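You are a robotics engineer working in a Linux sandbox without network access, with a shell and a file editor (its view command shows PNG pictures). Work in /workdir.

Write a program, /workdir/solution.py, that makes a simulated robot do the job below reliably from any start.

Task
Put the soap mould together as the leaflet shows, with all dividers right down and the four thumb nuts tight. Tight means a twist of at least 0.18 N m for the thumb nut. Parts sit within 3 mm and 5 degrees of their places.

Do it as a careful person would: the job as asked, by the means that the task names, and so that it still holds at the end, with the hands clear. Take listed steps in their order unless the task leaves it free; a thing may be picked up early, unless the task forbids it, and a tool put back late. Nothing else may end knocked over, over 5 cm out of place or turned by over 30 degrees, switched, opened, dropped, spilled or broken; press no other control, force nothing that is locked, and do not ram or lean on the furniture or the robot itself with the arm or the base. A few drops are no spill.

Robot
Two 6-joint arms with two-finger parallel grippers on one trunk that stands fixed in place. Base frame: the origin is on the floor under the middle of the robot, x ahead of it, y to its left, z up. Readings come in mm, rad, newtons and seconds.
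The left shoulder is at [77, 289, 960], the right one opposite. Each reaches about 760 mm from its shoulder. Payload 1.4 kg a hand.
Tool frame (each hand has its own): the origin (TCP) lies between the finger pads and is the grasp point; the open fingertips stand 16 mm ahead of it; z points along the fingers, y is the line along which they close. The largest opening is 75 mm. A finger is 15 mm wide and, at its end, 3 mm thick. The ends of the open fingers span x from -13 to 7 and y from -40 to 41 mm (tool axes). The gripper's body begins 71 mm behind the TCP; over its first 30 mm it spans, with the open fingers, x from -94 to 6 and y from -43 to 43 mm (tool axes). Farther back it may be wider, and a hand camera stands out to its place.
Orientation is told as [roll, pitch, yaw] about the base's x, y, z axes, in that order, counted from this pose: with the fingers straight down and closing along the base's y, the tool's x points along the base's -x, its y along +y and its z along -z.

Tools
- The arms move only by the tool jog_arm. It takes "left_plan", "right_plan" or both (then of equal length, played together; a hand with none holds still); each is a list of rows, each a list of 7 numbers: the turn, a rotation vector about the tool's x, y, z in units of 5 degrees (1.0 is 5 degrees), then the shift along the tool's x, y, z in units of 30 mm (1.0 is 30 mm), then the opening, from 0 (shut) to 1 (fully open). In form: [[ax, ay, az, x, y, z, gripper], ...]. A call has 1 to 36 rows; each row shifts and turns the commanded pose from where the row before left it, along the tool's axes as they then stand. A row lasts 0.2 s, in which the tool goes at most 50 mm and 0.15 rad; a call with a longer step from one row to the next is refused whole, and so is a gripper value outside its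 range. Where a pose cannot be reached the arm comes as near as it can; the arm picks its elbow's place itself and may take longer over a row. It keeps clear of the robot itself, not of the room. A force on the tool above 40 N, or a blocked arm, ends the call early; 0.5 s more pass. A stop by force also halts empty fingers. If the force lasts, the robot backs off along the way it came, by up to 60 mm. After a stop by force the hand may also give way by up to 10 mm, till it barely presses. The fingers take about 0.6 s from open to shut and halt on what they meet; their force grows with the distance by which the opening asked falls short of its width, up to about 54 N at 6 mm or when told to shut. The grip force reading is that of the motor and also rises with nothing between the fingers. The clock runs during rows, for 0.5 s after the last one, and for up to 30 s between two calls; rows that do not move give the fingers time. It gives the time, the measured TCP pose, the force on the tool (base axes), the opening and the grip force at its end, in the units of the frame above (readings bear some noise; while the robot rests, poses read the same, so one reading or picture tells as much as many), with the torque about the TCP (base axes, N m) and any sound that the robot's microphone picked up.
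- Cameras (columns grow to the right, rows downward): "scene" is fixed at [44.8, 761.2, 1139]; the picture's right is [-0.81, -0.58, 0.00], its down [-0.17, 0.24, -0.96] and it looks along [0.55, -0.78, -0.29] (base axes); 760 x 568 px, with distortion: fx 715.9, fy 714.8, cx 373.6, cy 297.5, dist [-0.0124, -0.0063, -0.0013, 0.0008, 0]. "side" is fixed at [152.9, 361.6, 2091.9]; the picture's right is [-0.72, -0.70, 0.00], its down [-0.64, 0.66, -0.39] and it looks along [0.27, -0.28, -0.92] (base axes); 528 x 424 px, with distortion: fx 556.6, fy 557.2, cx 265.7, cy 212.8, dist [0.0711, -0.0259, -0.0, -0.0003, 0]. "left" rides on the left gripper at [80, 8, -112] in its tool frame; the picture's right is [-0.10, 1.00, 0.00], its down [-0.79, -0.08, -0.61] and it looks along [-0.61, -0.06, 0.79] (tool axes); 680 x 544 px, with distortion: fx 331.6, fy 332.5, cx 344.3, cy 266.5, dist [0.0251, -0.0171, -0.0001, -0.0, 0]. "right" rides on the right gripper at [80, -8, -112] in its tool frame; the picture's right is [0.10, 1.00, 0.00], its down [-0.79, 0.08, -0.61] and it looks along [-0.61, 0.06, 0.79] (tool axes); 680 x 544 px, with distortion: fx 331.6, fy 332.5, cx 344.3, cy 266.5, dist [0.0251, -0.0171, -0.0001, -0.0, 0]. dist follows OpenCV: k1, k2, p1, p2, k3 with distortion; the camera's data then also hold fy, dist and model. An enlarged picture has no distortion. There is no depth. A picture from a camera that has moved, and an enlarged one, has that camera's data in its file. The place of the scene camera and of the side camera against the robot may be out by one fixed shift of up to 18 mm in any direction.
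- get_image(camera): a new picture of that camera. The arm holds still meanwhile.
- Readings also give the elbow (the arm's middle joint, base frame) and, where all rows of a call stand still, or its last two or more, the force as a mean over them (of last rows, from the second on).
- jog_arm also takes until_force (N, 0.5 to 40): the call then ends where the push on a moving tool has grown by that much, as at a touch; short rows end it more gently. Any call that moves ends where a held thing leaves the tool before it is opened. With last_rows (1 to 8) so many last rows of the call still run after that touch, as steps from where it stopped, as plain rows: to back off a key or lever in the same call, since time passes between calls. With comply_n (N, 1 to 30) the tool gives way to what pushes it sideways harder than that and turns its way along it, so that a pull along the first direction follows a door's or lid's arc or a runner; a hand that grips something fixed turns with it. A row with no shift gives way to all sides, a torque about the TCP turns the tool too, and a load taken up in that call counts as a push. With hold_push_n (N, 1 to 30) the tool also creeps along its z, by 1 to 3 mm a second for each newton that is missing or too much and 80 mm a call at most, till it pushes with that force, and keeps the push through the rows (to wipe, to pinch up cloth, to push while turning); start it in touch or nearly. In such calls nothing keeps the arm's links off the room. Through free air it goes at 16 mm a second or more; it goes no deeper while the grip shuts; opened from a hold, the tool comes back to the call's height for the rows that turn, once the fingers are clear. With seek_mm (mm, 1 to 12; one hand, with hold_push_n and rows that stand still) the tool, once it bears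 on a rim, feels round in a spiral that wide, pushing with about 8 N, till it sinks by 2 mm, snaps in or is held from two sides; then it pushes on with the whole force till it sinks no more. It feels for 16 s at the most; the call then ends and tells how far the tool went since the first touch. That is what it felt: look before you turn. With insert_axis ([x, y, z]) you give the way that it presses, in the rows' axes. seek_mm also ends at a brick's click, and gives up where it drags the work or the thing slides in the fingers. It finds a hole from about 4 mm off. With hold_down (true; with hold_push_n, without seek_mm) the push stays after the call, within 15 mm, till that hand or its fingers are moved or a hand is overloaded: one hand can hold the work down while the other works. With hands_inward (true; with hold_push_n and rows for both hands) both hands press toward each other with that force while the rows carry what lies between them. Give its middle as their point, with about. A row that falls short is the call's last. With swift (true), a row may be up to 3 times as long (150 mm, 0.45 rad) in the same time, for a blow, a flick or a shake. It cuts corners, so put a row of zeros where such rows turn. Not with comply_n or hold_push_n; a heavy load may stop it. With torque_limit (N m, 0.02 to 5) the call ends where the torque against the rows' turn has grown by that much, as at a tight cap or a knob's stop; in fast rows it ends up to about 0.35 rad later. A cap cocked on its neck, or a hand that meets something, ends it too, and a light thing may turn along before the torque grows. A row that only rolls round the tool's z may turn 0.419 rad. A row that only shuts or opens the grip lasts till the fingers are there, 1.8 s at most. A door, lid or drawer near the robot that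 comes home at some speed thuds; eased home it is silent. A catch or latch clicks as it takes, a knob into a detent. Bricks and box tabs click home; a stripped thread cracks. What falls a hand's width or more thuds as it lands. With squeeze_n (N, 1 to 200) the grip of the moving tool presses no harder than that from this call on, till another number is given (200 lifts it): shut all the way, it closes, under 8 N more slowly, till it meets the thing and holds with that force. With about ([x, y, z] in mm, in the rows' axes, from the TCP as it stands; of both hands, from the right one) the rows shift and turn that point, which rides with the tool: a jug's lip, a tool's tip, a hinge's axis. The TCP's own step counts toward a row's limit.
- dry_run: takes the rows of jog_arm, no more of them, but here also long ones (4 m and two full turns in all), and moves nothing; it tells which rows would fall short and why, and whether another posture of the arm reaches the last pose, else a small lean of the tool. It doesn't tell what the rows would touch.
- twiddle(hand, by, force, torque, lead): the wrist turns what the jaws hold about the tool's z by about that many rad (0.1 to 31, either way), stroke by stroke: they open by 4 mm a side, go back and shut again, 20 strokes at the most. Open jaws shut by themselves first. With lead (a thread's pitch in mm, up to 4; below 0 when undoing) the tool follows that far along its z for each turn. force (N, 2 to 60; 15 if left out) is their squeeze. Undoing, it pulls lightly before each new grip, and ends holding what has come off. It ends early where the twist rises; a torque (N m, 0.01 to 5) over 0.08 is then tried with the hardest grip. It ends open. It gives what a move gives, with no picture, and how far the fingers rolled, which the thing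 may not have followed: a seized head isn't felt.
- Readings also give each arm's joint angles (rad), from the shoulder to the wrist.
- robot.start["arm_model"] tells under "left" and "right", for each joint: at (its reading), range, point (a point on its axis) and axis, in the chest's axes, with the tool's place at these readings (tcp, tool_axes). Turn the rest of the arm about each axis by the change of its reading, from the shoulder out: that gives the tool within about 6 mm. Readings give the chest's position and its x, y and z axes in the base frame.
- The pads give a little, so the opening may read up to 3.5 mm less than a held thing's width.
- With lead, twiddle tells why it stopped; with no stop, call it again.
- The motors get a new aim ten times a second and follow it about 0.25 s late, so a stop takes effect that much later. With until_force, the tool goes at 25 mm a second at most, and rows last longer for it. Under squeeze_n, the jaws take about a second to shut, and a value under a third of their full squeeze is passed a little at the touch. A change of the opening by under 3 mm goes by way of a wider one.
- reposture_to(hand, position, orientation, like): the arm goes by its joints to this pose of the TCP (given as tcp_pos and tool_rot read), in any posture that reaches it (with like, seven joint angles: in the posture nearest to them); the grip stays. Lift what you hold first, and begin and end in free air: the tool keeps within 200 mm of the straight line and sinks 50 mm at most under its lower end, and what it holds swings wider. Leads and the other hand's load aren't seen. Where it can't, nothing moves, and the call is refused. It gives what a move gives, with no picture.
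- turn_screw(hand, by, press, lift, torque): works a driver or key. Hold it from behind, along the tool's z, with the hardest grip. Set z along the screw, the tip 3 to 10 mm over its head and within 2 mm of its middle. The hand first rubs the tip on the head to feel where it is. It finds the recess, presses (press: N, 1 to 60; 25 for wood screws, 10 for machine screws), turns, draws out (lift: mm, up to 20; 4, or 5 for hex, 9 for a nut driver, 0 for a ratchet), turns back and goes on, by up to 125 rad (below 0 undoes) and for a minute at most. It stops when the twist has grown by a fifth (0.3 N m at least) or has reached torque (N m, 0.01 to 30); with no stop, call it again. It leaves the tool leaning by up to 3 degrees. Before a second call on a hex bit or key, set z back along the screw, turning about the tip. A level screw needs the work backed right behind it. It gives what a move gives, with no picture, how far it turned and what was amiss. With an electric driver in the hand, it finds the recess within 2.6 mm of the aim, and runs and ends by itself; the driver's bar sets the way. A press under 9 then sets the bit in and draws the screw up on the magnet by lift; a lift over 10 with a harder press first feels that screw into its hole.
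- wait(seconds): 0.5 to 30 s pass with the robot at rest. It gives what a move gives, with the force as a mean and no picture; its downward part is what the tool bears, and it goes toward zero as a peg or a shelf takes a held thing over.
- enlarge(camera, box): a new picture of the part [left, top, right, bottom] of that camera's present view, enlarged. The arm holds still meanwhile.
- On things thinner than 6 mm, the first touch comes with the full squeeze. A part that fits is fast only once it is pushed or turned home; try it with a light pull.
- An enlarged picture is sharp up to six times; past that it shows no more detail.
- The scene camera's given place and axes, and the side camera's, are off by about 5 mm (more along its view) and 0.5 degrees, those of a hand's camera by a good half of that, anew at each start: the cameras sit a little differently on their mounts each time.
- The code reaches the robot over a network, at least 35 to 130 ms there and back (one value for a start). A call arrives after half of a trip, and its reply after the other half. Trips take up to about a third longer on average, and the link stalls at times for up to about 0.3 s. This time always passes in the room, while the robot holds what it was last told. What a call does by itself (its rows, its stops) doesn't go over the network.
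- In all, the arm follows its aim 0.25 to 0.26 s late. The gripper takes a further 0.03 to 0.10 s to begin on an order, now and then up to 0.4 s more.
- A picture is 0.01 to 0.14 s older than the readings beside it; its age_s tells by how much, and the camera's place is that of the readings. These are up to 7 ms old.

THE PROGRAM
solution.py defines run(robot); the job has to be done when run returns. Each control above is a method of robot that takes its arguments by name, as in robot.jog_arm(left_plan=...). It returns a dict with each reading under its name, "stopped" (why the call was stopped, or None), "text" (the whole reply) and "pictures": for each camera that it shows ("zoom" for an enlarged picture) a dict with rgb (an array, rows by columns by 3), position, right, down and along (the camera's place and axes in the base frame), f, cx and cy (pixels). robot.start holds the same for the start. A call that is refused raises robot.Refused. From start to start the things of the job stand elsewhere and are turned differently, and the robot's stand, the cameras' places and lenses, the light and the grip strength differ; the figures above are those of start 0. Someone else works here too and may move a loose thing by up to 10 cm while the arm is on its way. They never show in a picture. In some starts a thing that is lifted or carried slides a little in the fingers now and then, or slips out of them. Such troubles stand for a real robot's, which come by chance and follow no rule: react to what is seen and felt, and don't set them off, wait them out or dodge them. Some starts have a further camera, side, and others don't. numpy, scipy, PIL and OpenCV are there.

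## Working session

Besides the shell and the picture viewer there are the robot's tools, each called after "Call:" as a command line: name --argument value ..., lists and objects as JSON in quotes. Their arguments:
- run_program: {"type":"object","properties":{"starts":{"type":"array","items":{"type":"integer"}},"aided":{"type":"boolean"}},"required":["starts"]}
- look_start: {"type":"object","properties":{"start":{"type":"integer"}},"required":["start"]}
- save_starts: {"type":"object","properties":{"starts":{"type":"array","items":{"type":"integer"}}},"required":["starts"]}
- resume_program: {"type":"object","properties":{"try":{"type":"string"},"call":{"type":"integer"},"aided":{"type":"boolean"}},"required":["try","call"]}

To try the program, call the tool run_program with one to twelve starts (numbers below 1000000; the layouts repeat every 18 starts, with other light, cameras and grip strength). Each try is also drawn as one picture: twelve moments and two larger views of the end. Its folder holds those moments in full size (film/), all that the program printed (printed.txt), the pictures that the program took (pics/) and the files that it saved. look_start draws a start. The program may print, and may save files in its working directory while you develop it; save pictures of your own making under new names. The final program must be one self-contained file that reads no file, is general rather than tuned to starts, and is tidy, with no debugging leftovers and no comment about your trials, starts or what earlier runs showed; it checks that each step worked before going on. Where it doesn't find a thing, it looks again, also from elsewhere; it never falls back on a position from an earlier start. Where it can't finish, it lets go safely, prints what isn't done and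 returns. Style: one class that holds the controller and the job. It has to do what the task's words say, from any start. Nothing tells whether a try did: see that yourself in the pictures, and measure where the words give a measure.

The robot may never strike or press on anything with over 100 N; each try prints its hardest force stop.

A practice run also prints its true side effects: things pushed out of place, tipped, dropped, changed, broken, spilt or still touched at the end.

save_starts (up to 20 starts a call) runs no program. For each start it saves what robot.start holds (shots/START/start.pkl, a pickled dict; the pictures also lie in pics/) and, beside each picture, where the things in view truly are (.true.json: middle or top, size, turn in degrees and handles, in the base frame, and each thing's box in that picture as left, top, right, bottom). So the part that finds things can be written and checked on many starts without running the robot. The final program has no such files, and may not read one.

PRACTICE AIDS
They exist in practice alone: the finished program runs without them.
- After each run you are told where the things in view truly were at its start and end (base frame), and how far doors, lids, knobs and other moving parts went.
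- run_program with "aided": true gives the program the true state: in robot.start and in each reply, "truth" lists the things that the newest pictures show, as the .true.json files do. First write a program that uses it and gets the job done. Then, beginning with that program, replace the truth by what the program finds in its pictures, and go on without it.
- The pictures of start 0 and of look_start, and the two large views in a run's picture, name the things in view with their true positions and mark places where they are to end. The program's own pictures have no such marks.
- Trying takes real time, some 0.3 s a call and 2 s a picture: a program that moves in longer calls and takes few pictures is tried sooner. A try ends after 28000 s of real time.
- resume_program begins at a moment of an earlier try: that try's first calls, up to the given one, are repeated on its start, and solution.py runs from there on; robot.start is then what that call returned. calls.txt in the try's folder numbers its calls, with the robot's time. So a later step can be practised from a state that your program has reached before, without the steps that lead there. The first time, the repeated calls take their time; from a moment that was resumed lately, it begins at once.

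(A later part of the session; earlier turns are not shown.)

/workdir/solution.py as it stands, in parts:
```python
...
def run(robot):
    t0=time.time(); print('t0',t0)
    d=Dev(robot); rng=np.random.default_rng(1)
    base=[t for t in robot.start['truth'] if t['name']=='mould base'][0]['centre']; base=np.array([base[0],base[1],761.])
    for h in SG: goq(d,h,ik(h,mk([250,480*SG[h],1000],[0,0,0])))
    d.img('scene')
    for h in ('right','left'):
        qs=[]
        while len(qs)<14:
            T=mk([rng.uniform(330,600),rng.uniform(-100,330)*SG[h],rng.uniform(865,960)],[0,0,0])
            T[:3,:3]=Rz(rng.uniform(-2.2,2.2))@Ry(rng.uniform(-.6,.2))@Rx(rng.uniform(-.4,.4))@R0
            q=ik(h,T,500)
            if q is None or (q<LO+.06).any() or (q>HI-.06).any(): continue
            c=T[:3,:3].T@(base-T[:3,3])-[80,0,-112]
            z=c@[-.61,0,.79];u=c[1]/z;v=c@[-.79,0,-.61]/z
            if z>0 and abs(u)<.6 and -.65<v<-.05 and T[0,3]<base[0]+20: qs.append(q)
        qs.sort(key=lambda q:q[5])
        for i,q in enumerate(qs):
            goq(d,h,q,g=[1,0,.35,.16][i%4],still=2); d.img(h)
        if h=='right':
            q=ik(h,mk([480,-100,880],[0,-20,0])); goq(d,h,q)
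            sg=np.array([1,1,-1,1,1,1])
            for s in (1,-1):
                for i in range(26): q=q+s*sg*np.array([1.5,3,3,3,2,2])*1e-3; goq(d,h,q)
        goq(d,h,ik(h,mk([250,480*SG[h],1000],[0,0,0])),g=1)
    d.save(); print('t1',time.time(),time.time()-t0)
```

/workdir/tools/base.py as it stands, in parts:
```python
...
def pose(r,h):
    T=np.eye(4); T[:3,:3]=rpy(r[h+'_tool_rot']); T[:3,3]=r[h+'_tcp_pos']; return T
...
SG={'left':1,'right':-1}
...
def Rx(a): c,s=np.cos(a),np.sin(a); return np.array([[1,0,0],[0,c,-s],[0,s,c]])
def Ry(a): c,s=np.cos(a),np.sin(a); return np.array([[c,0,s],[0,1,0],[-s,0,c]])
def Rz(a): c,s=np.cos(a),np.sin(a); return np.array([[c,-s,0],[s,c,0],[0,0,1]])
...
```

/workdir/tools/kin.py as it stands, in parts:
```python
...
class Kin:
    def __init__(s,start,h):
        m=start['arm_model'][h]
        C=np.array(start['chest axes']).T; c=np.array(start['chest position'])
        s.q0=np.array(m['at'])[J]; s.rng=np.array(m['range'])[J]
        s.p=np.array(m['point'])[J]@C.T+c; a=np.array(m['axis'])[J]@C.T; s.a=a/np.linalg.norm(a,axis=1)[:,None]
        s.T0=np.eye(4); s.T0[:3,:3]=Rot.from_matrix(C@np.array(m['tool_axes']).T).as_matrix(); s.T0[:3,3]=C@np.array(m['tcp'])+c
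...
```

View /workdir/v/a.png

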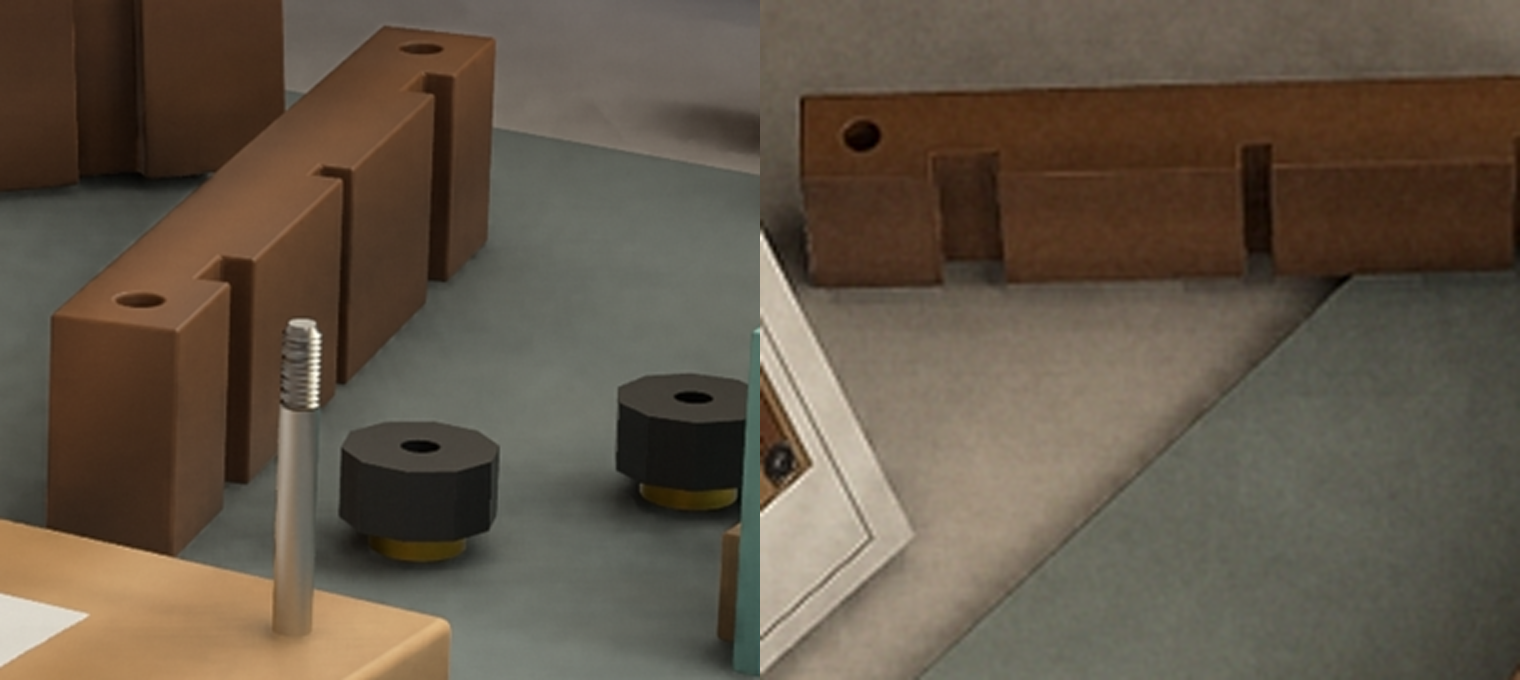

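```bash
cd /workdir; cat > tools/vis0.py <<'E'
# exploratory vision (geometry + calibration)
import numpy as np, cv2, json, pickle, glob
from types import SimpleNamespace as NS
from scipy.spatial.transform import Rotation as Rot
from base import *
def inv(T):
    X=np.eye(4);X[:3,:3]=T[:3,:3].T;X[:3,3]=-T[:3,:3].T@T[:3,3];return X
def tf(T,P): return P@T[:3,:3].T+T[:3,3]
def nudge(T,d):
    X=T.copy();X[:3,3]+=d[:3];X[:3,:3]=Rot.from_rotvec(d[3:]).as_matrix()@T[:3,:3];return X
def diff(A,B): return np.r_[A[:3,3]-B[:3,3],Rot.from_matrix(A[:3,:3]@B[:3,:3].T).as_rotvec()]
def place(p,yaw=0):
    T=np.eye(4);T[:3,:3]=Rz(yaw);T[:3,3]=p;return T
def load(f):
    j=json.load(open(f[:-4]+'.json')); im=cv2.imread(f)[:,:,::-1].copy()
    K=np.array([[j['f'],0,j['cx']],[0,j.get('fy',j['f']),j['cy']],[0,0,1]]);K2=K.copy();K2[1,1]=K[0,0]
    if 'dist' in j: im=cv2.undistort(im,K,np.array(j['dist'],float),None,K2)
    T=np.eye(4);T[:3,:3]=Rot.from_matrix(np.array([j['right'],j['down'],j['along']]).T).as_matrix();T[:3,3]=j['position']
    return NS(im=im,f=j['f'],c=np.array([j['cx'],j['cy']]),T=T,T0=T.copy(),name=f,mask=None,sm=None)
def proj(v,P):
    Q=tf(inv(v.T),P); return Q[:,:2]/np.maximum(Q[:,2:],1)*v.f+v.c,Q[:,2]
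def prism(o,lo,hi,r,M=np.eye(3),at=(0,0,0),tag='',bottom=True):
    o=np.array(o,float);d=np.roll(o,-1,0)-o;n=np.c_[d[:,1],-d[:,0],0*d[:,0]];n/=np.linalg.norm(n,axis=1)[:,None];E=[];Z=np.array([0,0,1.])
    for i in range(len(o)):
        a,b=o[i],o[i]+d[i]
        E.append(([*a,hi],[*b,hi],n[i],Z))
        if bottom:E.append(([*a,lo],[*b,lo],n[i],-Z))
        if np.cross(n[i-1],n[i])[2]>0 and hi>lo: E.append(([*a,lo],[*a,hi],n[i-1],n[i]))
    return [(M@a+at,M@b+at,M@p,M@q,r,tag) for a,b,p,q in E]
def rect(a,b): return [(-a,-b),(a,-b),(a,b),(-a,b)]
def ngon(r,n,ph=0): return [(r*np.cos(ph+2*np.pi*i/n),r*np.sin(ph+2*np.pi*i/n)) for i in range(n)]
def notched(a,b,notches):
    o=[(-a,-b),(a,-b),(a,b)]
    for x,w,d in sorted(notches,reverse=True): o+=[(x+w/2,b),(x+w/2,b-d),(x-w/2,b-d),(x-w/2,b)]
    return o+[(-a,b)]
def nboxes(a,b,c,notches):
    d=notches[0][2];B=[([-a,-b,-c],[a,b-d,c])];x0=-a
    for x,w,_ in sorted(notches): B.append(([x0,-b,-c],[x-w/2,b,c]));x0=x+w/2
    return B+[([x0,-b,-c],[a,b,c])]
def rod(x,y,lo,hi,r,tag):
    N=np.array([[1,0,0],[0,1,0],[-1,0,0],[0,-1,0.]])
    return [(np.array([x,y,lo])+r*(N[i]+N[i-1]),np.array([x,y,hi])+r*(N[i]+N[i-1]),N[i-1],N[i],r,tag) for i in range(4)]
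def ring(x,y,z,r,tag,n=16):
    Z=np.array([0,0,1.]);o=np.array(ngon(r/np.cos(np.pi/n),n))+[x,y]
    return [(np.array([*o[i-1],z]),np.array([*o[i],z]),Z,Z,0,tag) for i in range(n)]
XZ=np.array([[1,0,0],[0,0,-1],[0,1,0.]])
G=dict(bl=140,bw=100,bt=15,br=1.,shl=110,shw=55,sx=121,sy=83,sr=3,sh=50,el=95,ew=11,eh=20,er=.5,hx=83,hy=0,hr=4,g1=61,g1w=14,g1d=6,g2w=6.5,
 sl=115.5,sw=6,srr=.5,sg=37.5,sgw=6.5,sgd=5,ll=115.5,dw=2.5,dh=28,dr=.5,lg=37.5,lgw=6.5,lgd=28,kl=59,kgw=6.5,kgd=28,nr=13,nh=12,cr=8,nhr=3,
 bol=430,bow=140,pw=5,ph=18,pg=6)
def edges(kind,g):
    g=NS(**g)
    if kind=='base':
        E=prism(rect(g.bl,g.bw),-g.bt,0,g.br,tag='wood')
        Z=np.array([0,0,1.]);E+=[(a,b,Z,Z,0,'sheet') for a,b,*_ in prism(rect(g.shl,g.shw),0,0,0,bottom=False)]
        for a in(-1,1):
            for b in(-1,1):E+=rod(a*g.sx,b*g.sy,1,g.sh-14,g.sr,'stud')
        return E,[([-g.bl,-g.bw,-g.bt],[g.bl,g.bw,0])]
    if kind=='end':
        n=[(-g.g1,g.g1w,g.g1d),(0,g.g2w,g.g1d),(g.g1,g.g1w,g.g1d)]
        return prism(notched(g.el,g.ew,n),-g.eh,g.eh,g.er,tag='end')+ring(-g.hx,g.hy,g.eh,g.hr,'hole')+ring(g.hx,g.hy,g.eh,g.hr,'hole'),nboxes(g.el,g.ew,g.eh,n)
    if kind=='side':
        n=[(-g.sg,g.sgw,g.sgd),(g.sg,g.sgw,g.sgd)]
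        return prism(notched(g.sl,g.sw,n),-20,20,g.srr,tag='wood'),nboxes(g.sl,g.sw,20,n)
    if kind in('long','short'):
        n,a,M=([(-g.lg,g.lgw,g.lgd),(g.lg,g.lgw,g.lgd)],g.ll,XZ) if kind=='long' else ([(0,g.kgw,g.kgd)],g.kl,XZ.T)
        return prism(notched(a,g.dh,n),-g.dw,g.dw,g.dr,M,tag=kind),[np.sort(np.array(b)@M.T,0) for b in nboxes(a,g.dh,g.dw,n)]
    if kind=='nut':
        return prism(ngon(g.nr,10),8.5-g.nh,8.5,0,tag='nut')+ring(0,0,8.5,g.nhr,'hole')+rod(0,0,-8.5,8.5-g.nh,g.cr,'stud'),[([-9,-9,-3.5],[9,9,8.5]),([-11.5,-4,-3.5],[11.5,4,8.5]),([-4,-12,-3.5],[4,12,8.5])]
    if kind=='board':
        return prism(rect(g.bol,g.bow),-6,0,1,tag='board'),[([-g.bol,-g.bow,-6],[g.bol,g.bow,0])]
def shape(kind,g=G,ns=None):
    E,B=edges(kind,g);S=[];cnt=[]
    for k,(a,b,n1,n2,r,tag) in enumerate(E):
        L=np.linalg.norm(b-a);n=ns[k] if ns else int(np.clip(round(L/2.5),1,40));cnt.append(n)
        s=(np.arange(n)+.5)/n; s=.5+(s-.5)*max(.3,1-2/L)
        P=a+s[:,None]*(b-a)-r*(n1+n2)/(1+n1@n2)
        S.append(np.c_[P,np.tile(np.r_[(b-a)/L,n1,n2,r,k],(n,1))])
    S=np.vstack(S);k=S[:,13].astype(int)
    return NS(c=S[:,:3],t=S[:,3:6],n1=S[:,6:9],n2=S[:,9:12],r=S[:,12],k=k,tag=np.array([e[5] for e in E])[k],B=np.array(B,float),ns=cnt,kind=kind)
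def contour(sh,eye):
    V=eye-sh.c;V/=np.linalg.norm(V,axis=1)[:,None];a=(V*sh.n1).sum(1);b=(V*sh.n2).sum(1)
    m=np.cross(sh.t,V);m/=np.linalg.norm(m,axis=1)[:,None]+1e-9;mid=sh.n1+sh.n2;mid/=np.linalg.norm(mid,axis=1)[:,None]
    m*=np.where((m*mid).sum(1)<0,-1,1)[:,None]
    sil=(a>0)!=(b>0);cre=(a>.12)&(b>.12)&(sh.tag!='stud')
    return sh.c+sh.r[:,None]*np.where(sil[:,None],m,mid),m,sil,cre
def hidden(P,eye,bodies,grow=-.3):
    H=np.zeros(len(P),bool)
    for b in bodies:
        I=inv(b.T);p=tf(I,P);d=tf(I,eye[None])-p;d/=np.linalg.norm(d,axis=1)[:,None];d=1/np.where(abs(d)<1e-9,1e-9,d)
        for lo,hi in b.sh.B:
            t1=(lo-grow-p)*d;t2=(hi+grow-p)*d;a=np.minimum(t1,t2).max(1);z=np.maximum(t1,t2).min(1);H|=(a<z)&(z>.5)
    return H
def visible(v,b,bodies):
    eye=v.T[:3,3];P,m,sil,cre=contour(b.sh,tf(inv(b.T),eye[None])[0]);W=tf(b.T,P);uv,z=proj(v,W);h,w=v.im.shape[:2]
    ok=(sil|cre)&(z>20)&(uv[:,0]>4)&(uv[:,0]<w-5)&(uv[:,1]>4)&(uv[:,1]<h-5);i=np.flatnonzero(ok)
    if v.mask is not None: i=i[v.mask[uv[i,1].astype(int),uv[i,0].astype(int)]==0]
    i=i[~hidden(W[i],eye,bodies)]
    t=proj(v,W[i]+.1*b.sh.t[i]@b.T[:3,:3].T)[0]-uv[i];t/=np.linalg.norm(t,axis=1)[:,None]+1e-12
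    n=np.c_[t[:,1],-t[:,0]];o=proj(v,W[i]+.1*m[i]@b.T[:3,:3].T)[0]-uv[i];n*=np.where((n*o).sum(1)<0,-1,1)[:,None]
    return NS(i=i,P=P[i],uv=uv[i],n=n,t=t,sil=sil[i],z=z[i])
def smooth(v):
    if v.sm is None: v.sm=cv2.GaussianBlur(v.im.astype(np.float32),(0,0),.8)
    return v.sm
def profiles(v,s,L):
    o=np.arange(-L-1,L+2,dtype=np.float32);A=0
    for k in(-1.5,0,1.5):
        X=(s.uv+k*s.t)[:,None]+o[None,:,None]*s.n[:,None];A=A+cv2.remap(smooth(v),X.astype(np.float32),None,cv2.INTER_LINEAR,borderMode=cv2.BORDER_REPLICATE)/3
    D=(A[:,2:]-A[:,:-2])/2;lum=D.mean(2,keepdims=True)
    return np.sqrt(lum[...,0]**2+6*((D-lum)**2).sum(2)/3),A
def peaks(g,sig):
    L=(g.shape[1]-1)//2;o=np.arange(-L+1,L);a,b,c=g[:,:-2],g[:,1:-1],g[:,2:]
    sc=np.where((b>=a)&(b>c)&(b>1.2),np.sqrt(b)*np.exp(-.5*(o/sig)**2),0);j=sc.argmax(1);r=np.arange(len(g))
    a,b,c=a[r,j],b[r,j],c[r,j];return o[j]+.5*(a-c)/np.minimum(a-2*b+c,-1e-6),np.where(sc[r,j]>0,b,0)
def measure(v,b,bodies,sig):
    s=visible(v,b,bodies)
    if len(s.i)==0: return None
    g,_=profiles(v,s,int(2.5*sig)+2);s.off,s.g=peaks(g,sig);s.y=((s.uv*s.n).sum(1)+s.off);s.w=np.minimum(1,s.g/8)*np.where(s.sil|(b.sh.r[s.i]==0),1,.4);s.b=b;s.v=v;return s
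def solve(views,bodies,sigs,active=None):
    "items have .T, .T0, .sd (6) or sd None for fixed"
    var=[x for x in views+bodies if x.sd is not None];ix={id(x):6*i for i,x in enumerate(var)}
    for sig in sigs:
        M=[m for v in views for b in (active or bodies) if (m:=measure(v,b,bodies,sig)) is not None]
        for it in range(3):
            H=np.zeros((6*len(var),)*2);g=np.zeros(6*len(var))
            for m in M:
                v,b=m.v,m.b;W=tf(b.T,m.P);Q=tf(inv(v.T),W);uv=Q[:,:2]/Q[:,2:]*v.f+v.c;e=m.y-(uv*m.n).sum(1);m.e=e
                a=(np.c_[m.n,-(m.n*Q[:,:2]).sum(1)/Q[:,2]]*(v.f/Q[:,2:]))@v.T[:3,:3].T
                s=max(.4,sig*.5);w=m.w/(1+(e/s)**2)**2/(2*s)**2;Js=[];I=[]
                for x,sg in((v,-1),(b,1)):
                    if id(x) in ix: Js.append(sg*np.c_[a,np.cross(W-x.T[:3,3],a)]);I+=range(ix[id(x)],ix[id(x)]+6)
                if not I: continue
                Jm=np.hstack(Js);H[np.ix_(I,I)]+=Jm.T@(Jm*w[:,None]);g[I]+=Jm.T@(w*e)
            for x in var:
                k=slice(ix[id(x)],ix[id(x)]+6);H[k,k]+=np.diag(1/x.sd**2);g[k]+=diff(x.T0,x.T)/x.sd**2
            d=np.linalg.solve(H,g)
            for x in var: x.T=nudge(x.T,d[ix[id(x)]:ix[id(x)]+6])
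    return M
def draw(v,bodies,sc=1,M=None):
    im=cv2.resize(v.im[:,:,::-1],None,fx=sc,fy=sc,interpolation=cv2.INTER_CUBIC)
    for b in bodies:
        s=visible(v,b,bodies)
        for p,t,k in zip((s.uv+.5)*sc-.5,s.t,s.sil): cv2.line(im,tuple(((p-1.2*t)*16).astype(int).tolist()),tuple(((p+1.2*t)*16).astype(int).tolist()),(0,255,0) if k else(255,0,255),1,cv2.LINE_AA,4)
    return im
def sheet(ims,cols,out):
    h=max(i.shape[0] for i in ims);w=max(i.shape[1] for i in ims);M=np.zeros((-(-len(ims)//cols)*h,cols*w,3),np.uint8)
    for k,i in enumerate(ims): r,c=divmod(k,cols);M[r*h:r*h+i.shape[0],c*w:c*w+i.shape[1]]=i
    cv2.imwrite(out,M)
KIND={'mould base':'base','mould end':'end','mould side':'side','long divider':'long','short divider':'short','thumb nut':'nut','mould kit board':'board'}
def truth(s):
    th={}
    for f in glob.glob(f'/workdir/shots/{s%18}/pics/*.true.json'):
        for t in json.load(open(f))['things']: th[(t['name'],tuple(t['centre']))]=t
    out=[]
    for k in sorted(th):
        t=th[k]
        if t['name'] not in KIND: continue
        kind=KIND[t['name']];p=np.array(t['centre']);p[2]={'base':761,'board':746}.get(kind,p[2]);T=place(p,np.radians(t['yaw']))
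        out.append(NS(kind=kind,T=T,T0=T.copy(),sh=shape(kind),sd=np.array([.5,.5,.3,.002,.002,.006]) if t['tilt']==0 else np.array([.5,.5,.5,.05,.05,.006]),t=t))
    return out
E
cat > /tmp/a.py <<'E'
import sys; sys.path.insert(0,'tools')
from vis0 import *
B=truth(0); ims=[]
V=[load(f'runs/002_start0/pics/{n:03d}_zoom.png') for n in (6,7,8,10)]
for v in V:
    v.sd=np.array([10,10,10,.01,.01,.01])
    best=None
    for dx in range(-24,25,3):
      for dy in range(-24,25,3):
        v.T=v.T0.copy();v.T[:3,:3]=v.T0[:3,:3]@Ry(dx/v.f)@Rx(dy/v.f)
        sc=sum((m.w*np.exp(-.5*(m.off/2)**2)).sum() for b in B if (m:=measure(v,b,[],2)) is not None)
        if best is None or sc>best[0]: best=(sc,v.T)
    v.T=best[1]
solve(V,B,[4,3,2,1.5,1.5])
sheet([draw(v,B,1.25) for v in V],2,'v/a.png')
E
time python3 /tmp/a.py
```

```text
real	0m15.831s
user	0m12.355s
sys	0m0.246s
```

View /workdir/v/a.png

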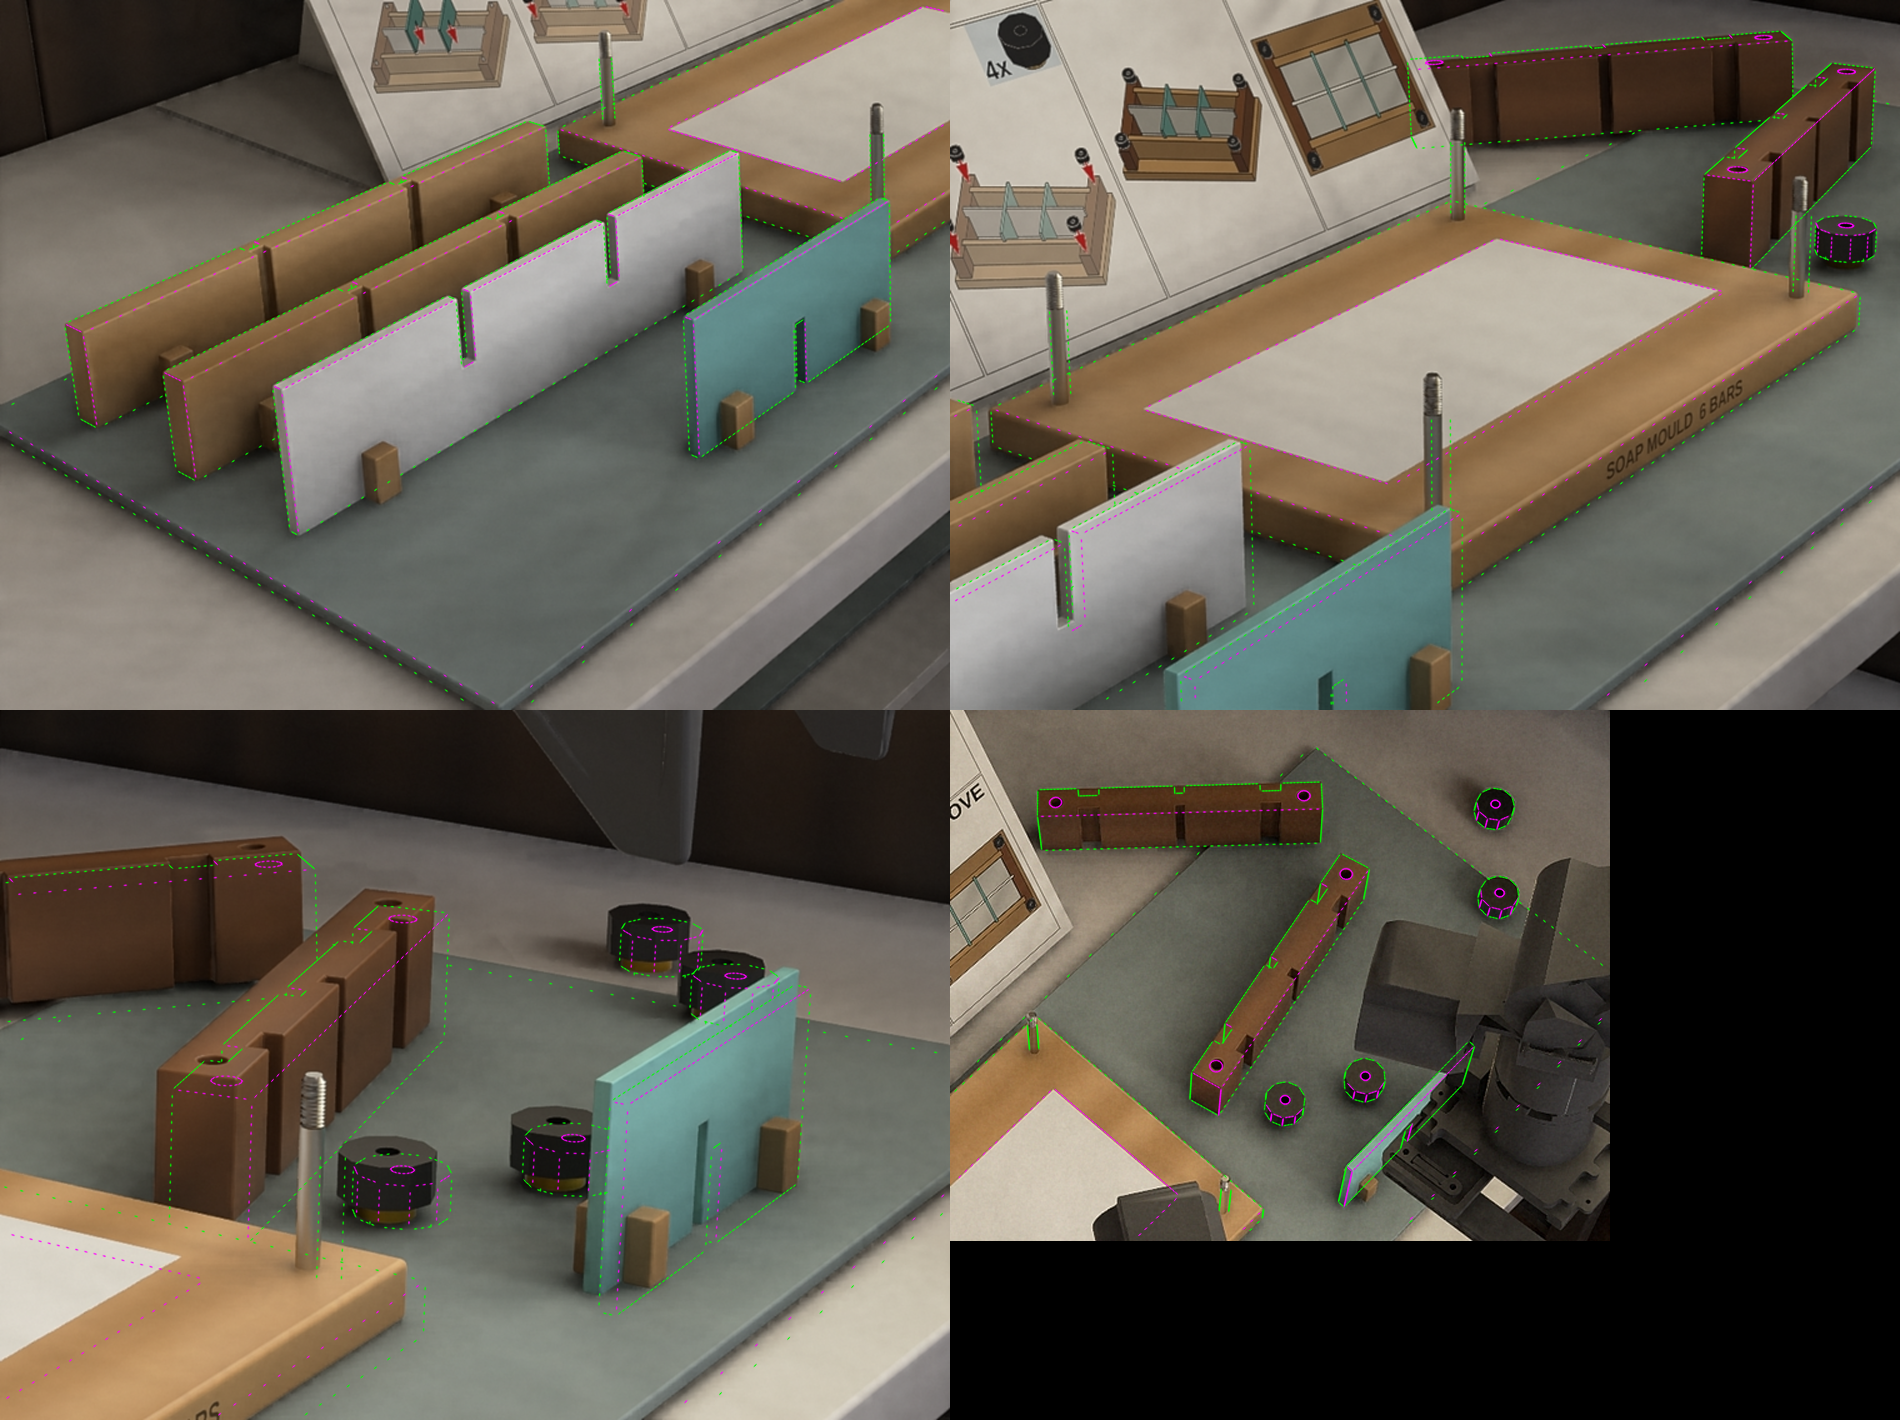

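```bash
cd /workdir; sed -i "s/T=place(p,np.radians(t\['yaw'\]))/T=place(p,np.radians(t['yaw'])+np.pi*(kind in('end','side')))/" tools/vis0.py; cat >> tools/vis0.py <<'E'
def fingermask(v,Ttool,w,grow=6):
    m=np.zeros(v.im.shape[:2],np.uint8);v0=NS(T=v.T0,f=v.f,c=v.c)
    F=np.array([(7,0,16),(7,3,16),(-8,0,16),(-8,3,16),(7,0,-71),(7,30,-71),(7,27,-45),(-94,0,-71),(-94,6,-71.)])
    for s in(-1,1):
        P=F*[1,s,1]+[0,s*w/2,0];cv2.fillConvexPoly(m,cv2.convexHull(proj(v0,tf(Ttool,P))[0].astype(np.int32)),1)
    P=np.array([(x,y,z) for x in(-94,7) for y in(-50,50) for z in(-62,-110)]);cv2.fillConvexPoly(m,cv2.convexHull(proj(v0,tf(Ttool,P))[0].astype(np.int32)),1)
    return cv2.dilate(m,np.ones((2*grow+1,)*2,np.uint8))
def coarse(v,B,deg=8,step=.5,rolls=(-4,-2,0,2,4)):
    sg=max(1.5,v.f*np.radians(step)*.6);I=cv2.GaussianBlur(np.log(v.im.astype(np.float32)+12),(0,0),sg);F=np.dstack([I.mean(2)*.5,2*(I[...,0]-I[...,1]),2*(I[...,2]-I[...,1])])
    gx,gy=cv2.Sobel(F,-1,1,0)*sg/8,cv2.Sobel(F,-1,0,1)*sg/8;S=[(b,visible(v,b,B)) for b in B]
    W=np.vstack([tf(b.T,s.P[s.sil|(b.sh.tag[s.i]=='sheet')]) for b,s in S]);n=np.vstack([s.n[s.sil|(b.sh.tag[s.i]=='sheet')] for b,s in S]);W,n=W[::2],n[::2]
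    Q=tf(inv(v.T),W);a=np.radians(np.arange(-deg,deg+.01,step));R=Rot.from_rotvec([(x,y,np.radians(z)) for x in a for y in a for z in rolls]).as_matrix()
    X=Q@R;uv=(X[...,:2]/X[...,2:]*v.f+v.c).astype(np.float32);rm=lambda A:cv2.remap(A,uv,None,cv2.INTER_NEAREST)
    if v.mask is not None: gx=gx*(v.mask==0)[...,None];gy=gy*(v.mask==0)[...,None]
    sc=np.minimum(np.linalg.norm(rm(gx)*n[:,:1]+rm(gy)*n[:,1:],axis=2),.1).sum(1);v.T=v.T.copy();v.T[:3,:3]=v.T[:3,:3]@R[sc.argmax()]
def runviews(run):
    L=pickle.load(open(run+'/log.pkl','rb'));fs=[f for f in sorted(glob.glob(run+'/pics/*.png')) if '/000_' not in f];V=[]
    for e in L:
        if e['kind']=='jog': last=e
        elif e['kind'] in('img','zoom'):
            v=load(fs.pop(0));v.cam=h=e['cam'];v.e=last;V.append(v)
            if h in SG: v.tool=pose(last['r'],h);v.q=np.array(last['r'][h+'_joint angles'])[J];v.w=last['r'][h+'_gripper_width'];v.mask=fingermask(v,v.tool,v.w,int(6*v.f/331))
    return V
E
cat > /tmp/a.py <<'E'
import sys; sys.path.insert(0,'tools')
from vis0 import *
np.set_printoptions(linewidth=200,suppress=True)
out={}
for s in (0,6,14):
  B=truth(s);V=[v for v in runviews(f'runs/004_start{s}') if v.cam in SG];sd=[b.sd for b in B]
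  for b in B: b.sd=None
  for v in V:
    v.sd=np.array([15,15,15,.1,.1,.1]);coarse(v,B);solve([v],B,[8,5,3,2,1.5])
  for b,x in zip(B,sd): b.sd=x
  solve(V,B,[2,1.5,1])
  out[s]=[]
  for v in V:
    M=[m for b in B if (m:=measure(v,b,B,1.5)) is not None];off=np.concatenate([m.off for m in M]);g=np.concatenate([m.g for m in M])
    X=inv(v.T0)@v.tool;e=diff(v.T@X,v.tool);print(s,v.cam,v.q.round(2),e[:3].round(1),np.degrees(e[3:]).round(2),len(off),((abs(off)<1)&(g>0)).mean().round(2))
    out[s].append(dict(h=v.cam,q=v.q,tool=v.tool,cam0=v.T0,cam=v.T,qc=v.e['qc'],fit=((abs(off)<1)&(g>0)).mean()))
  if s==14: sheet([draw(v,B,.9)[:400] for v in V[2::3]],3,'v/a.png')
pickle.dump(out,open('cal004.pkl','wb'))
E
time python3 /tmp/a.py
```

```text
0 right [ 0.28  0.46  1.54  1.08  1.28 -1.82] [-0.1 -0.2 -4.1] [-0.95  2.52  1.3 ] 1288 0.66
0 right [ 0.31  0.79  1.1   1.01  1.04 -1.36] [ 2.  -3.5 -4.7] [-1.29  2.08  1.32] 982 0.67
0 right [ 0.65  0.19  1.85  0.88  1.73 -1.29] [ 2.6 -3.8 -6.9] [-2.31  2.65  1.57] 1580 0.72
0 right [ 0.65  0.18  1.98  0.5   1.5  -0.97] [ 0.7 -4.5 -8.2] [-2.79  1.89  1.48] 1004 0.65
0 right [ 0.73  0.19  1.98  0.52  1.56 -0.88] [ 4.5 -5.2 -6.4] [-2.81  2.07  1.52] 684 0.65
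0 right [ 0.42  0.79  1.    1.03  1.41 -0.49] [ 3.  -3.4 -5.4] [-1.98  2.47  1.68] 1011 0.71
0 right [ 0.88  0.38  1.79  0.64  1.81 -0.22] [ 5.5 -7.6 -7. ] [-3.24  2.36  1.81] 558 0.75
0 right [0.77 0.27 1.82 0.51 1.45 0.39] [  4.7  -8.8 -10.7] [-3.09  1.75  1.83] 918 0.69
0 right [0.43 0.32 1.68 0.86 1.61 0.4 ] [ 1.9 -6.1 -4.9] [-1.57  2.75  1.85] 1765 0.78
0 right [0.64 0.18 1.99 0.41 1.72 0.8 ] [  3.9 -10.6 -10.8] [-2.81  2.5   1.53] 2220 0.77
0 right [0.72 0.67 1.16 0.94 1.64 1.25] [  1.  -11.   -5.2] [-3.7   2.39  1.01] 2026 0.48
0 right [0.53 0.73 0.99 1.36 1.62 1.3 ] [  1.  -11.3  -4.5] [-1.65  2.58  1.62] 815 0.8
0 right [0.7  0.32 1.7  0.78 1.79 1.58] [  1.7 -12.3 -10.2] [-2.69  2.71  1.61] 1352 0.84
0 right [0.84 0.6  1.37 1.13 1.91 1.63] [ 1.7 -8.5 -2. ] [-2.65  3.01  1.35] 746 0.61
0 left [ 0.37  0.45  1.5   1.    1.49 -1.48] [-3.3 -2.5  2.1] [-0.27 -2.72  0.48] 868 0.75
0 left [ 0.58  0.47  1.67  0.66  1.58 -1.34] [-4.9 -3.8  5.7] [-0.92 -2.34  0.09] 1126 0.79
0 left [ 0.76  0.47  1.67  0.74  1.77 -1.17] [-5.8 -6.3  3.2] [-1.45 -2.36 -0.01] 1121 0.8
0 left [ 0.58  0.69  1.04  1.03  1.54 -1.  ] [-3.9 -7.   3.9] [-0.67 -2.66  0.24] 560 0.81
0 left [ 0.53  0.49  1.56  0.89  1.5  -0.91] [-3.  -5.7  1.2] [-0.56 -2.67  0.01] 923 0.68
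0 left [ 0.3   0.43  1.67  0.7   1.23 -0.85] [-2.9 -5.3  2.3] [ 0.17 -2.77  0.5 ] 728 0.74
0 left [0.61 0.52 1.43 0.69 1.6  0.02] [-1.  -5.9  4.1] [-0.91 -2.48  0.53] 1600 0.8
0 left [ 0.45 -0.08  2.12  0.5   1.44  0.11] [-1.  -5.3  5. ] [-0.43 -2.74  0.5 ] 2102 0.75
0 left [0.76 0.46 1.36 0.96 1.78 0.13] [-1.5 -7.3  2.2] [-1.34 -2.53  0.38] 1518 0.81
0 left [0.78 0.33 1.74 0.65 1.62 0.39] [-0.1 -6.6  2.8] [-1.02 -2.54  0.62] 1353 0.77
0 left [0.36 0.13 1.99 0.61 1.69 0.57] [ 1.3 -3.1  2.8] [-0.36 -2.68  0.19] 1617 0.7
0 left [0.78 0.32 1.73 0.99 2.16 1.09] [ 0.1 -5.   2.1] [-1.44 -2.58  0.04] 1479 0.7
0 left [0.39 0.28 1.93 0.57 1.53 1.49] [ 0.8 -1.9  3. ] [-0.1  -2.44  0.33] 795 0.8
0 left [0.32 0.35 1.6  1.   1.53 1.58] [0.7 0.3 1.4] [-0.11 -2.69  0.04] 602 0.75
6 right [ 0.26  0.33  1.58  1.33  1.12 -1.78] [ 0.3 -3.9  0.4] [ 0.18 -0.86 -0.13] 1276 0.76
6 right [ 0.64  0.19  1.98  0.49  1.47 -0.97] [-2.  -2.8 -0.6] [ 0.33 -0.38  0.46] 702 0.71
6 right [ 0.74  0.19  1.98  0.52  1.56 -0.88] [-2.2 -2.3 -0.5] [ 0.56 -0.38  0.35] 731 0.65
6 right [ 0.86  0.32  1.84  0.58  1.81 -0.23] [-2.2 -1.  -1.2] [ 0.5  -0.13  0.24] 623 0.71
6 right [ 0.53  0.33  1.75  0.78  1.43 -0.06] [-2.6  0.3 -0.5] [ 0.36 -0.71  0.36] 1198 0.75
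6 right [0.68 0.32 1.8  0.7  1.94 0.18] [-2.4 -0.3 -1.8] [ 0.57 -0.17  0.19] 2048 0.75
6 right [0.75 0.28 1.81 0.51 1.45 0.38] [-1.9 -0.9 -1.1] [ 0.16 -0.61  0.11] 1572 0.64
6 right [0.73 0.6  1.28 1.05 1.66 0.6 ] [-3.5  2.8 -1.2] [ 0.71 -0.45  0.48] 2069 0.74
6 right [0.78 0.42 1.72 0.61 1.52 0.6 ] [-1.8 -0.6 -1.4] [ 0.19 -0.54  0.05] 1656 0.7
6 right [0.65 0.18 1.99 0.4  1.71 0.8 ] [-4.2  2.4  0. ] [ 0.38 -0.45  0.63] 1754 0.77
6 right [0.66 0.62 1.26 1.19 1.52 1.15] [-0.   0.6 -1.2] [ 0.52 -0.86 -0.01] 1378 0.78
6 right [0.53 0.72 1.   1.36 1.59 1.3 ] [-1.7  2.7 -0.4] [ 0.76 -0.83  0.38] 1086 0.85
6 right [0.71 0.31 1.7  0.79 1.79 1.58] [-1.6  0.8 -0.4] [ 0.46 -0.45  0.27] 1089 0.83
6 right [0.84 0.6  1.36 1.13 1.9  1.63] [-0.5  2.  -1.5] [ 0.77 -0.4   0.04] 1188 0.78
6 left [ 0.07  0.3   1.95  0.79  0.96 -1.83] [ 3.   7.8 -6.9] [3.29 3.37 0.13] 1259 0.69
6 left [ 0.11  0.08  2.08  0.87  1.02 -1.83] [ 3.   9.5 -7.4] [ 3.29  3.25 -0.02] 1657 0.69
6 left [ 0.37  0.44  1.52  0.96  1.47 -1.51] [ 3.7 10.4 -2.9] [3.93 2.43 0.13] 885 0.75
6 left [ 0.77  0.48  1.65  0.77  1.77 -1.16] [ 7.1 12.3  1.2] [ 4.94  0.94 -0.14] 614 0.77
6 left [-0.    0.45  1.66  0.88  1.41 -0.18] [-5.6  2.3 -3. ] [ 2.56  3.91 -0.26] 1368 0.81
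6 left [ 0.35  0.65  1.09  1.33  1.75 -0.15] [-2.4  6.7  3. ] [ 3.45  2.58 -0.38] 1645 0.86
6 left [-0.03  0.79  1.07  1.41  1.37 -0.02] [-3.9  1.9  2.7] [ 2.45  3.42 -0.86] 1410 0.8
6 left [ 0.44 -0.09  2.12  0.51  1.41  0.11] [ -1.8  10.  -11.6] [3.65 2.72 0.84] 1989 0.81
6 left [0.76 0.46 1.36 0.96 1.78 0.13] [-0.8 12.2 -5.2] [4.7  1.24 0.31] 1190 0.84
6 left [0.51 0.45 1.52 1.08 1.83 0.26] [-2.1  8.7  1.2] [ 3.9   1.97 -0.3 ] 1807 0.84
6 left [0.6  0.46 1.49 1.08 1.62 0.3 ] [-1.2 12.3 -0.8] [ 4.54  1.61 -0.14] 1985 0.84
6 left [0.11 0.46 1.58 0.9  1.35 0.58] [-5.   1.5 -3.8] [ 2.8   3.48 -0.03] 1173 0.84
6 left [0.56 0.47 1.55 1.09 1.72 0.74] [-1.8  6.9  0. ] [ 3.85  1.6  -0.53] 1437 0.79
6 left [0.58 0.53 1.35 1.26 1.99 1.4 ] [ 0.4  5.9 -1.3] [ 3.73  1.46 -0.34] 1286 0.78
14 right [ 0.26  0.33  1.58  1.34  1.12 -1.79] [-2.3 -7.6 -5.1] [-3.95  3.65 -0.87] 1276 0.72
14 right [ 0.8   0.57  1.49  0.79  1.77 -1.45] [  3.7 -13.3 -10.4] [-4.54  1.43 -1.42] 1285 0.7
14 right [ 0.75  0.73  1.04  1.21  1.68 -1.24] [  2.7 -12.5  -7.4] [-4.72  1.49 -1.35] 774 0.72
14 right [ 0.65  0.19  1.98  0.49  1.5  -0.97] [  1.2 -11.5 -13.9] [-4.31  2.79 -1.71] 587 0.75
14 right [ 0.74  0.2   1.98  0.52  1.57 -0.88] [  2.9 -13.6 -12.1] [-4.43  2.19 -1.72] 933 0.71
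14 right [ 0.86  0.32  1.84  0.59  1.81 -0.23] [  5.6 -15.1  -9.7] [-4.38  1.48 -1.8 ] 771 0.78
14 right [0.32 0.53 1.63 0.9  1.2  0.26] [-0.2 -3.6 -5.9] [-3.62  3.58 -1.09] 1574 0.69
14 right [0.76 0.27 1.82 0.51 1.43 0.39] [  3.   -9.7 -16.1] [-4.4   2.57 -1.6 ] 1760 0.67
14 right [0.72 0.6  1.27 1.06 1.66 0.59] [ 2.6 -8.9 -9. ] [-4.4   1.84 -1.31] 1802 0.79
14 right [0.78 0.42 1.71 0.61 1.52 0.6 ] [  4.9 -12.5 -14.4] [-4.76  2.01 -1.84] 1957 0.74
14 right [0.64 0.18 1.99 0.41 1.72 0.8 ] [  3.5  -7.8 -15. ] [-3.43  2.64 -1.55] 1533 0.77
14 right [0.66 0.62 1.24 1.2  1.52 1.15] [  5.4 -10.9  -9.4] [-4.55  1.73 -1.47] 1113 0.76
14 right [0.71 0.67 1.13 0.99 1.61 1.25] [ 4.  -8.6 -8.8] [-3.76  2.63 -1.31] 1165 0.55
14 right [0.84 0.63 1.35 1.13 1.91 1.63] [  8.5 -14.2  -9.9] [-4.27  0.65 -1.12] 987 0.8
14 left [ 0.08  0.3   1.94  0.81  0.97 -1.84] [-3.9  4.9  1.4] [ 2.36 -0.12  1.42] 1247 0.72
14 left [ 0.11  0.08  2.09  0.87  1.02 -1.84] [-3.3  5.5  1.9] [ 2.22 -0.42  1.36] 1660 0.74
14 left [ 0.38  0.45  1.51  0.96  1.47 -1.5 ] [-2.7  1.6  4.3] [ 1.42 -1.48  1.68] 825 0.78
14 left [ 0.27  0.58  1.45  1.33  1.15 -1.21] [-1.1  1.   0.9] [ 2.63 -1.98  0.53] 391 0.79
14 left [ 0.76  0.52  1.66  0.77  1.76 -1.15] [-3.  -1.2  5.1] [ 1.24 -2.37  1.35] 541 0.67
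14 left [ 0.3   0.42  1.68  0.7   1.23 -0.85] [-2.2 -0.3  2.5] [ 1.9  -1.09  1.82] 779 0.73
14 left [ 0.69  0.27  1.76  0.97  1.92 -0.72] [-2.1 -1.4  3.9] [ 0.64 -3.21  1.3 ] 468 0.72
14 left [-0.    0.4   1.66  0.92  1.41 -0.18] [1.1 1.1 2.6] [ 2.31 -1.    1.52] 1761 0.8
14 left [ 0.35  0.64  1.1   1.32  1.75 -0.15] [ 2.1 -3.3  3.8] [ 1.76 -2.38  1.13] 1338 0.77
14 left [0.78 0.32 1.74 0.64 1.62 0.39] [ 1.3 -2.   3.1] [ 1.18 -2.41  2.2 ] 1343 0.86
14 left [0.25 0.53 1.52 1.   1.43 0.49] [3.9 2.4 1.1] [ 2.54 -1.69  1.45] 1337 0.82
14 left [0.35 0.12 1.98 0.63 1.68 0.56] [2.6 2.  4.7] [ 1.33 -1.89  2.12] 1451 0.72
14 left [0.59 0.53 1.35 1.25 1.99 1.4 ] [5.8 0.9 5.2] [ 1.43 -3.08  1.16] 1230 0.76
14 left [0.32 0.39 1.56 1.04 1.53 1.58] [3.6 3.9 1.9] [ 2.37 -1.55  1.33] 456 0.76
real	1m2.426s
user	0m46.691s
sys	0m6.820s
```

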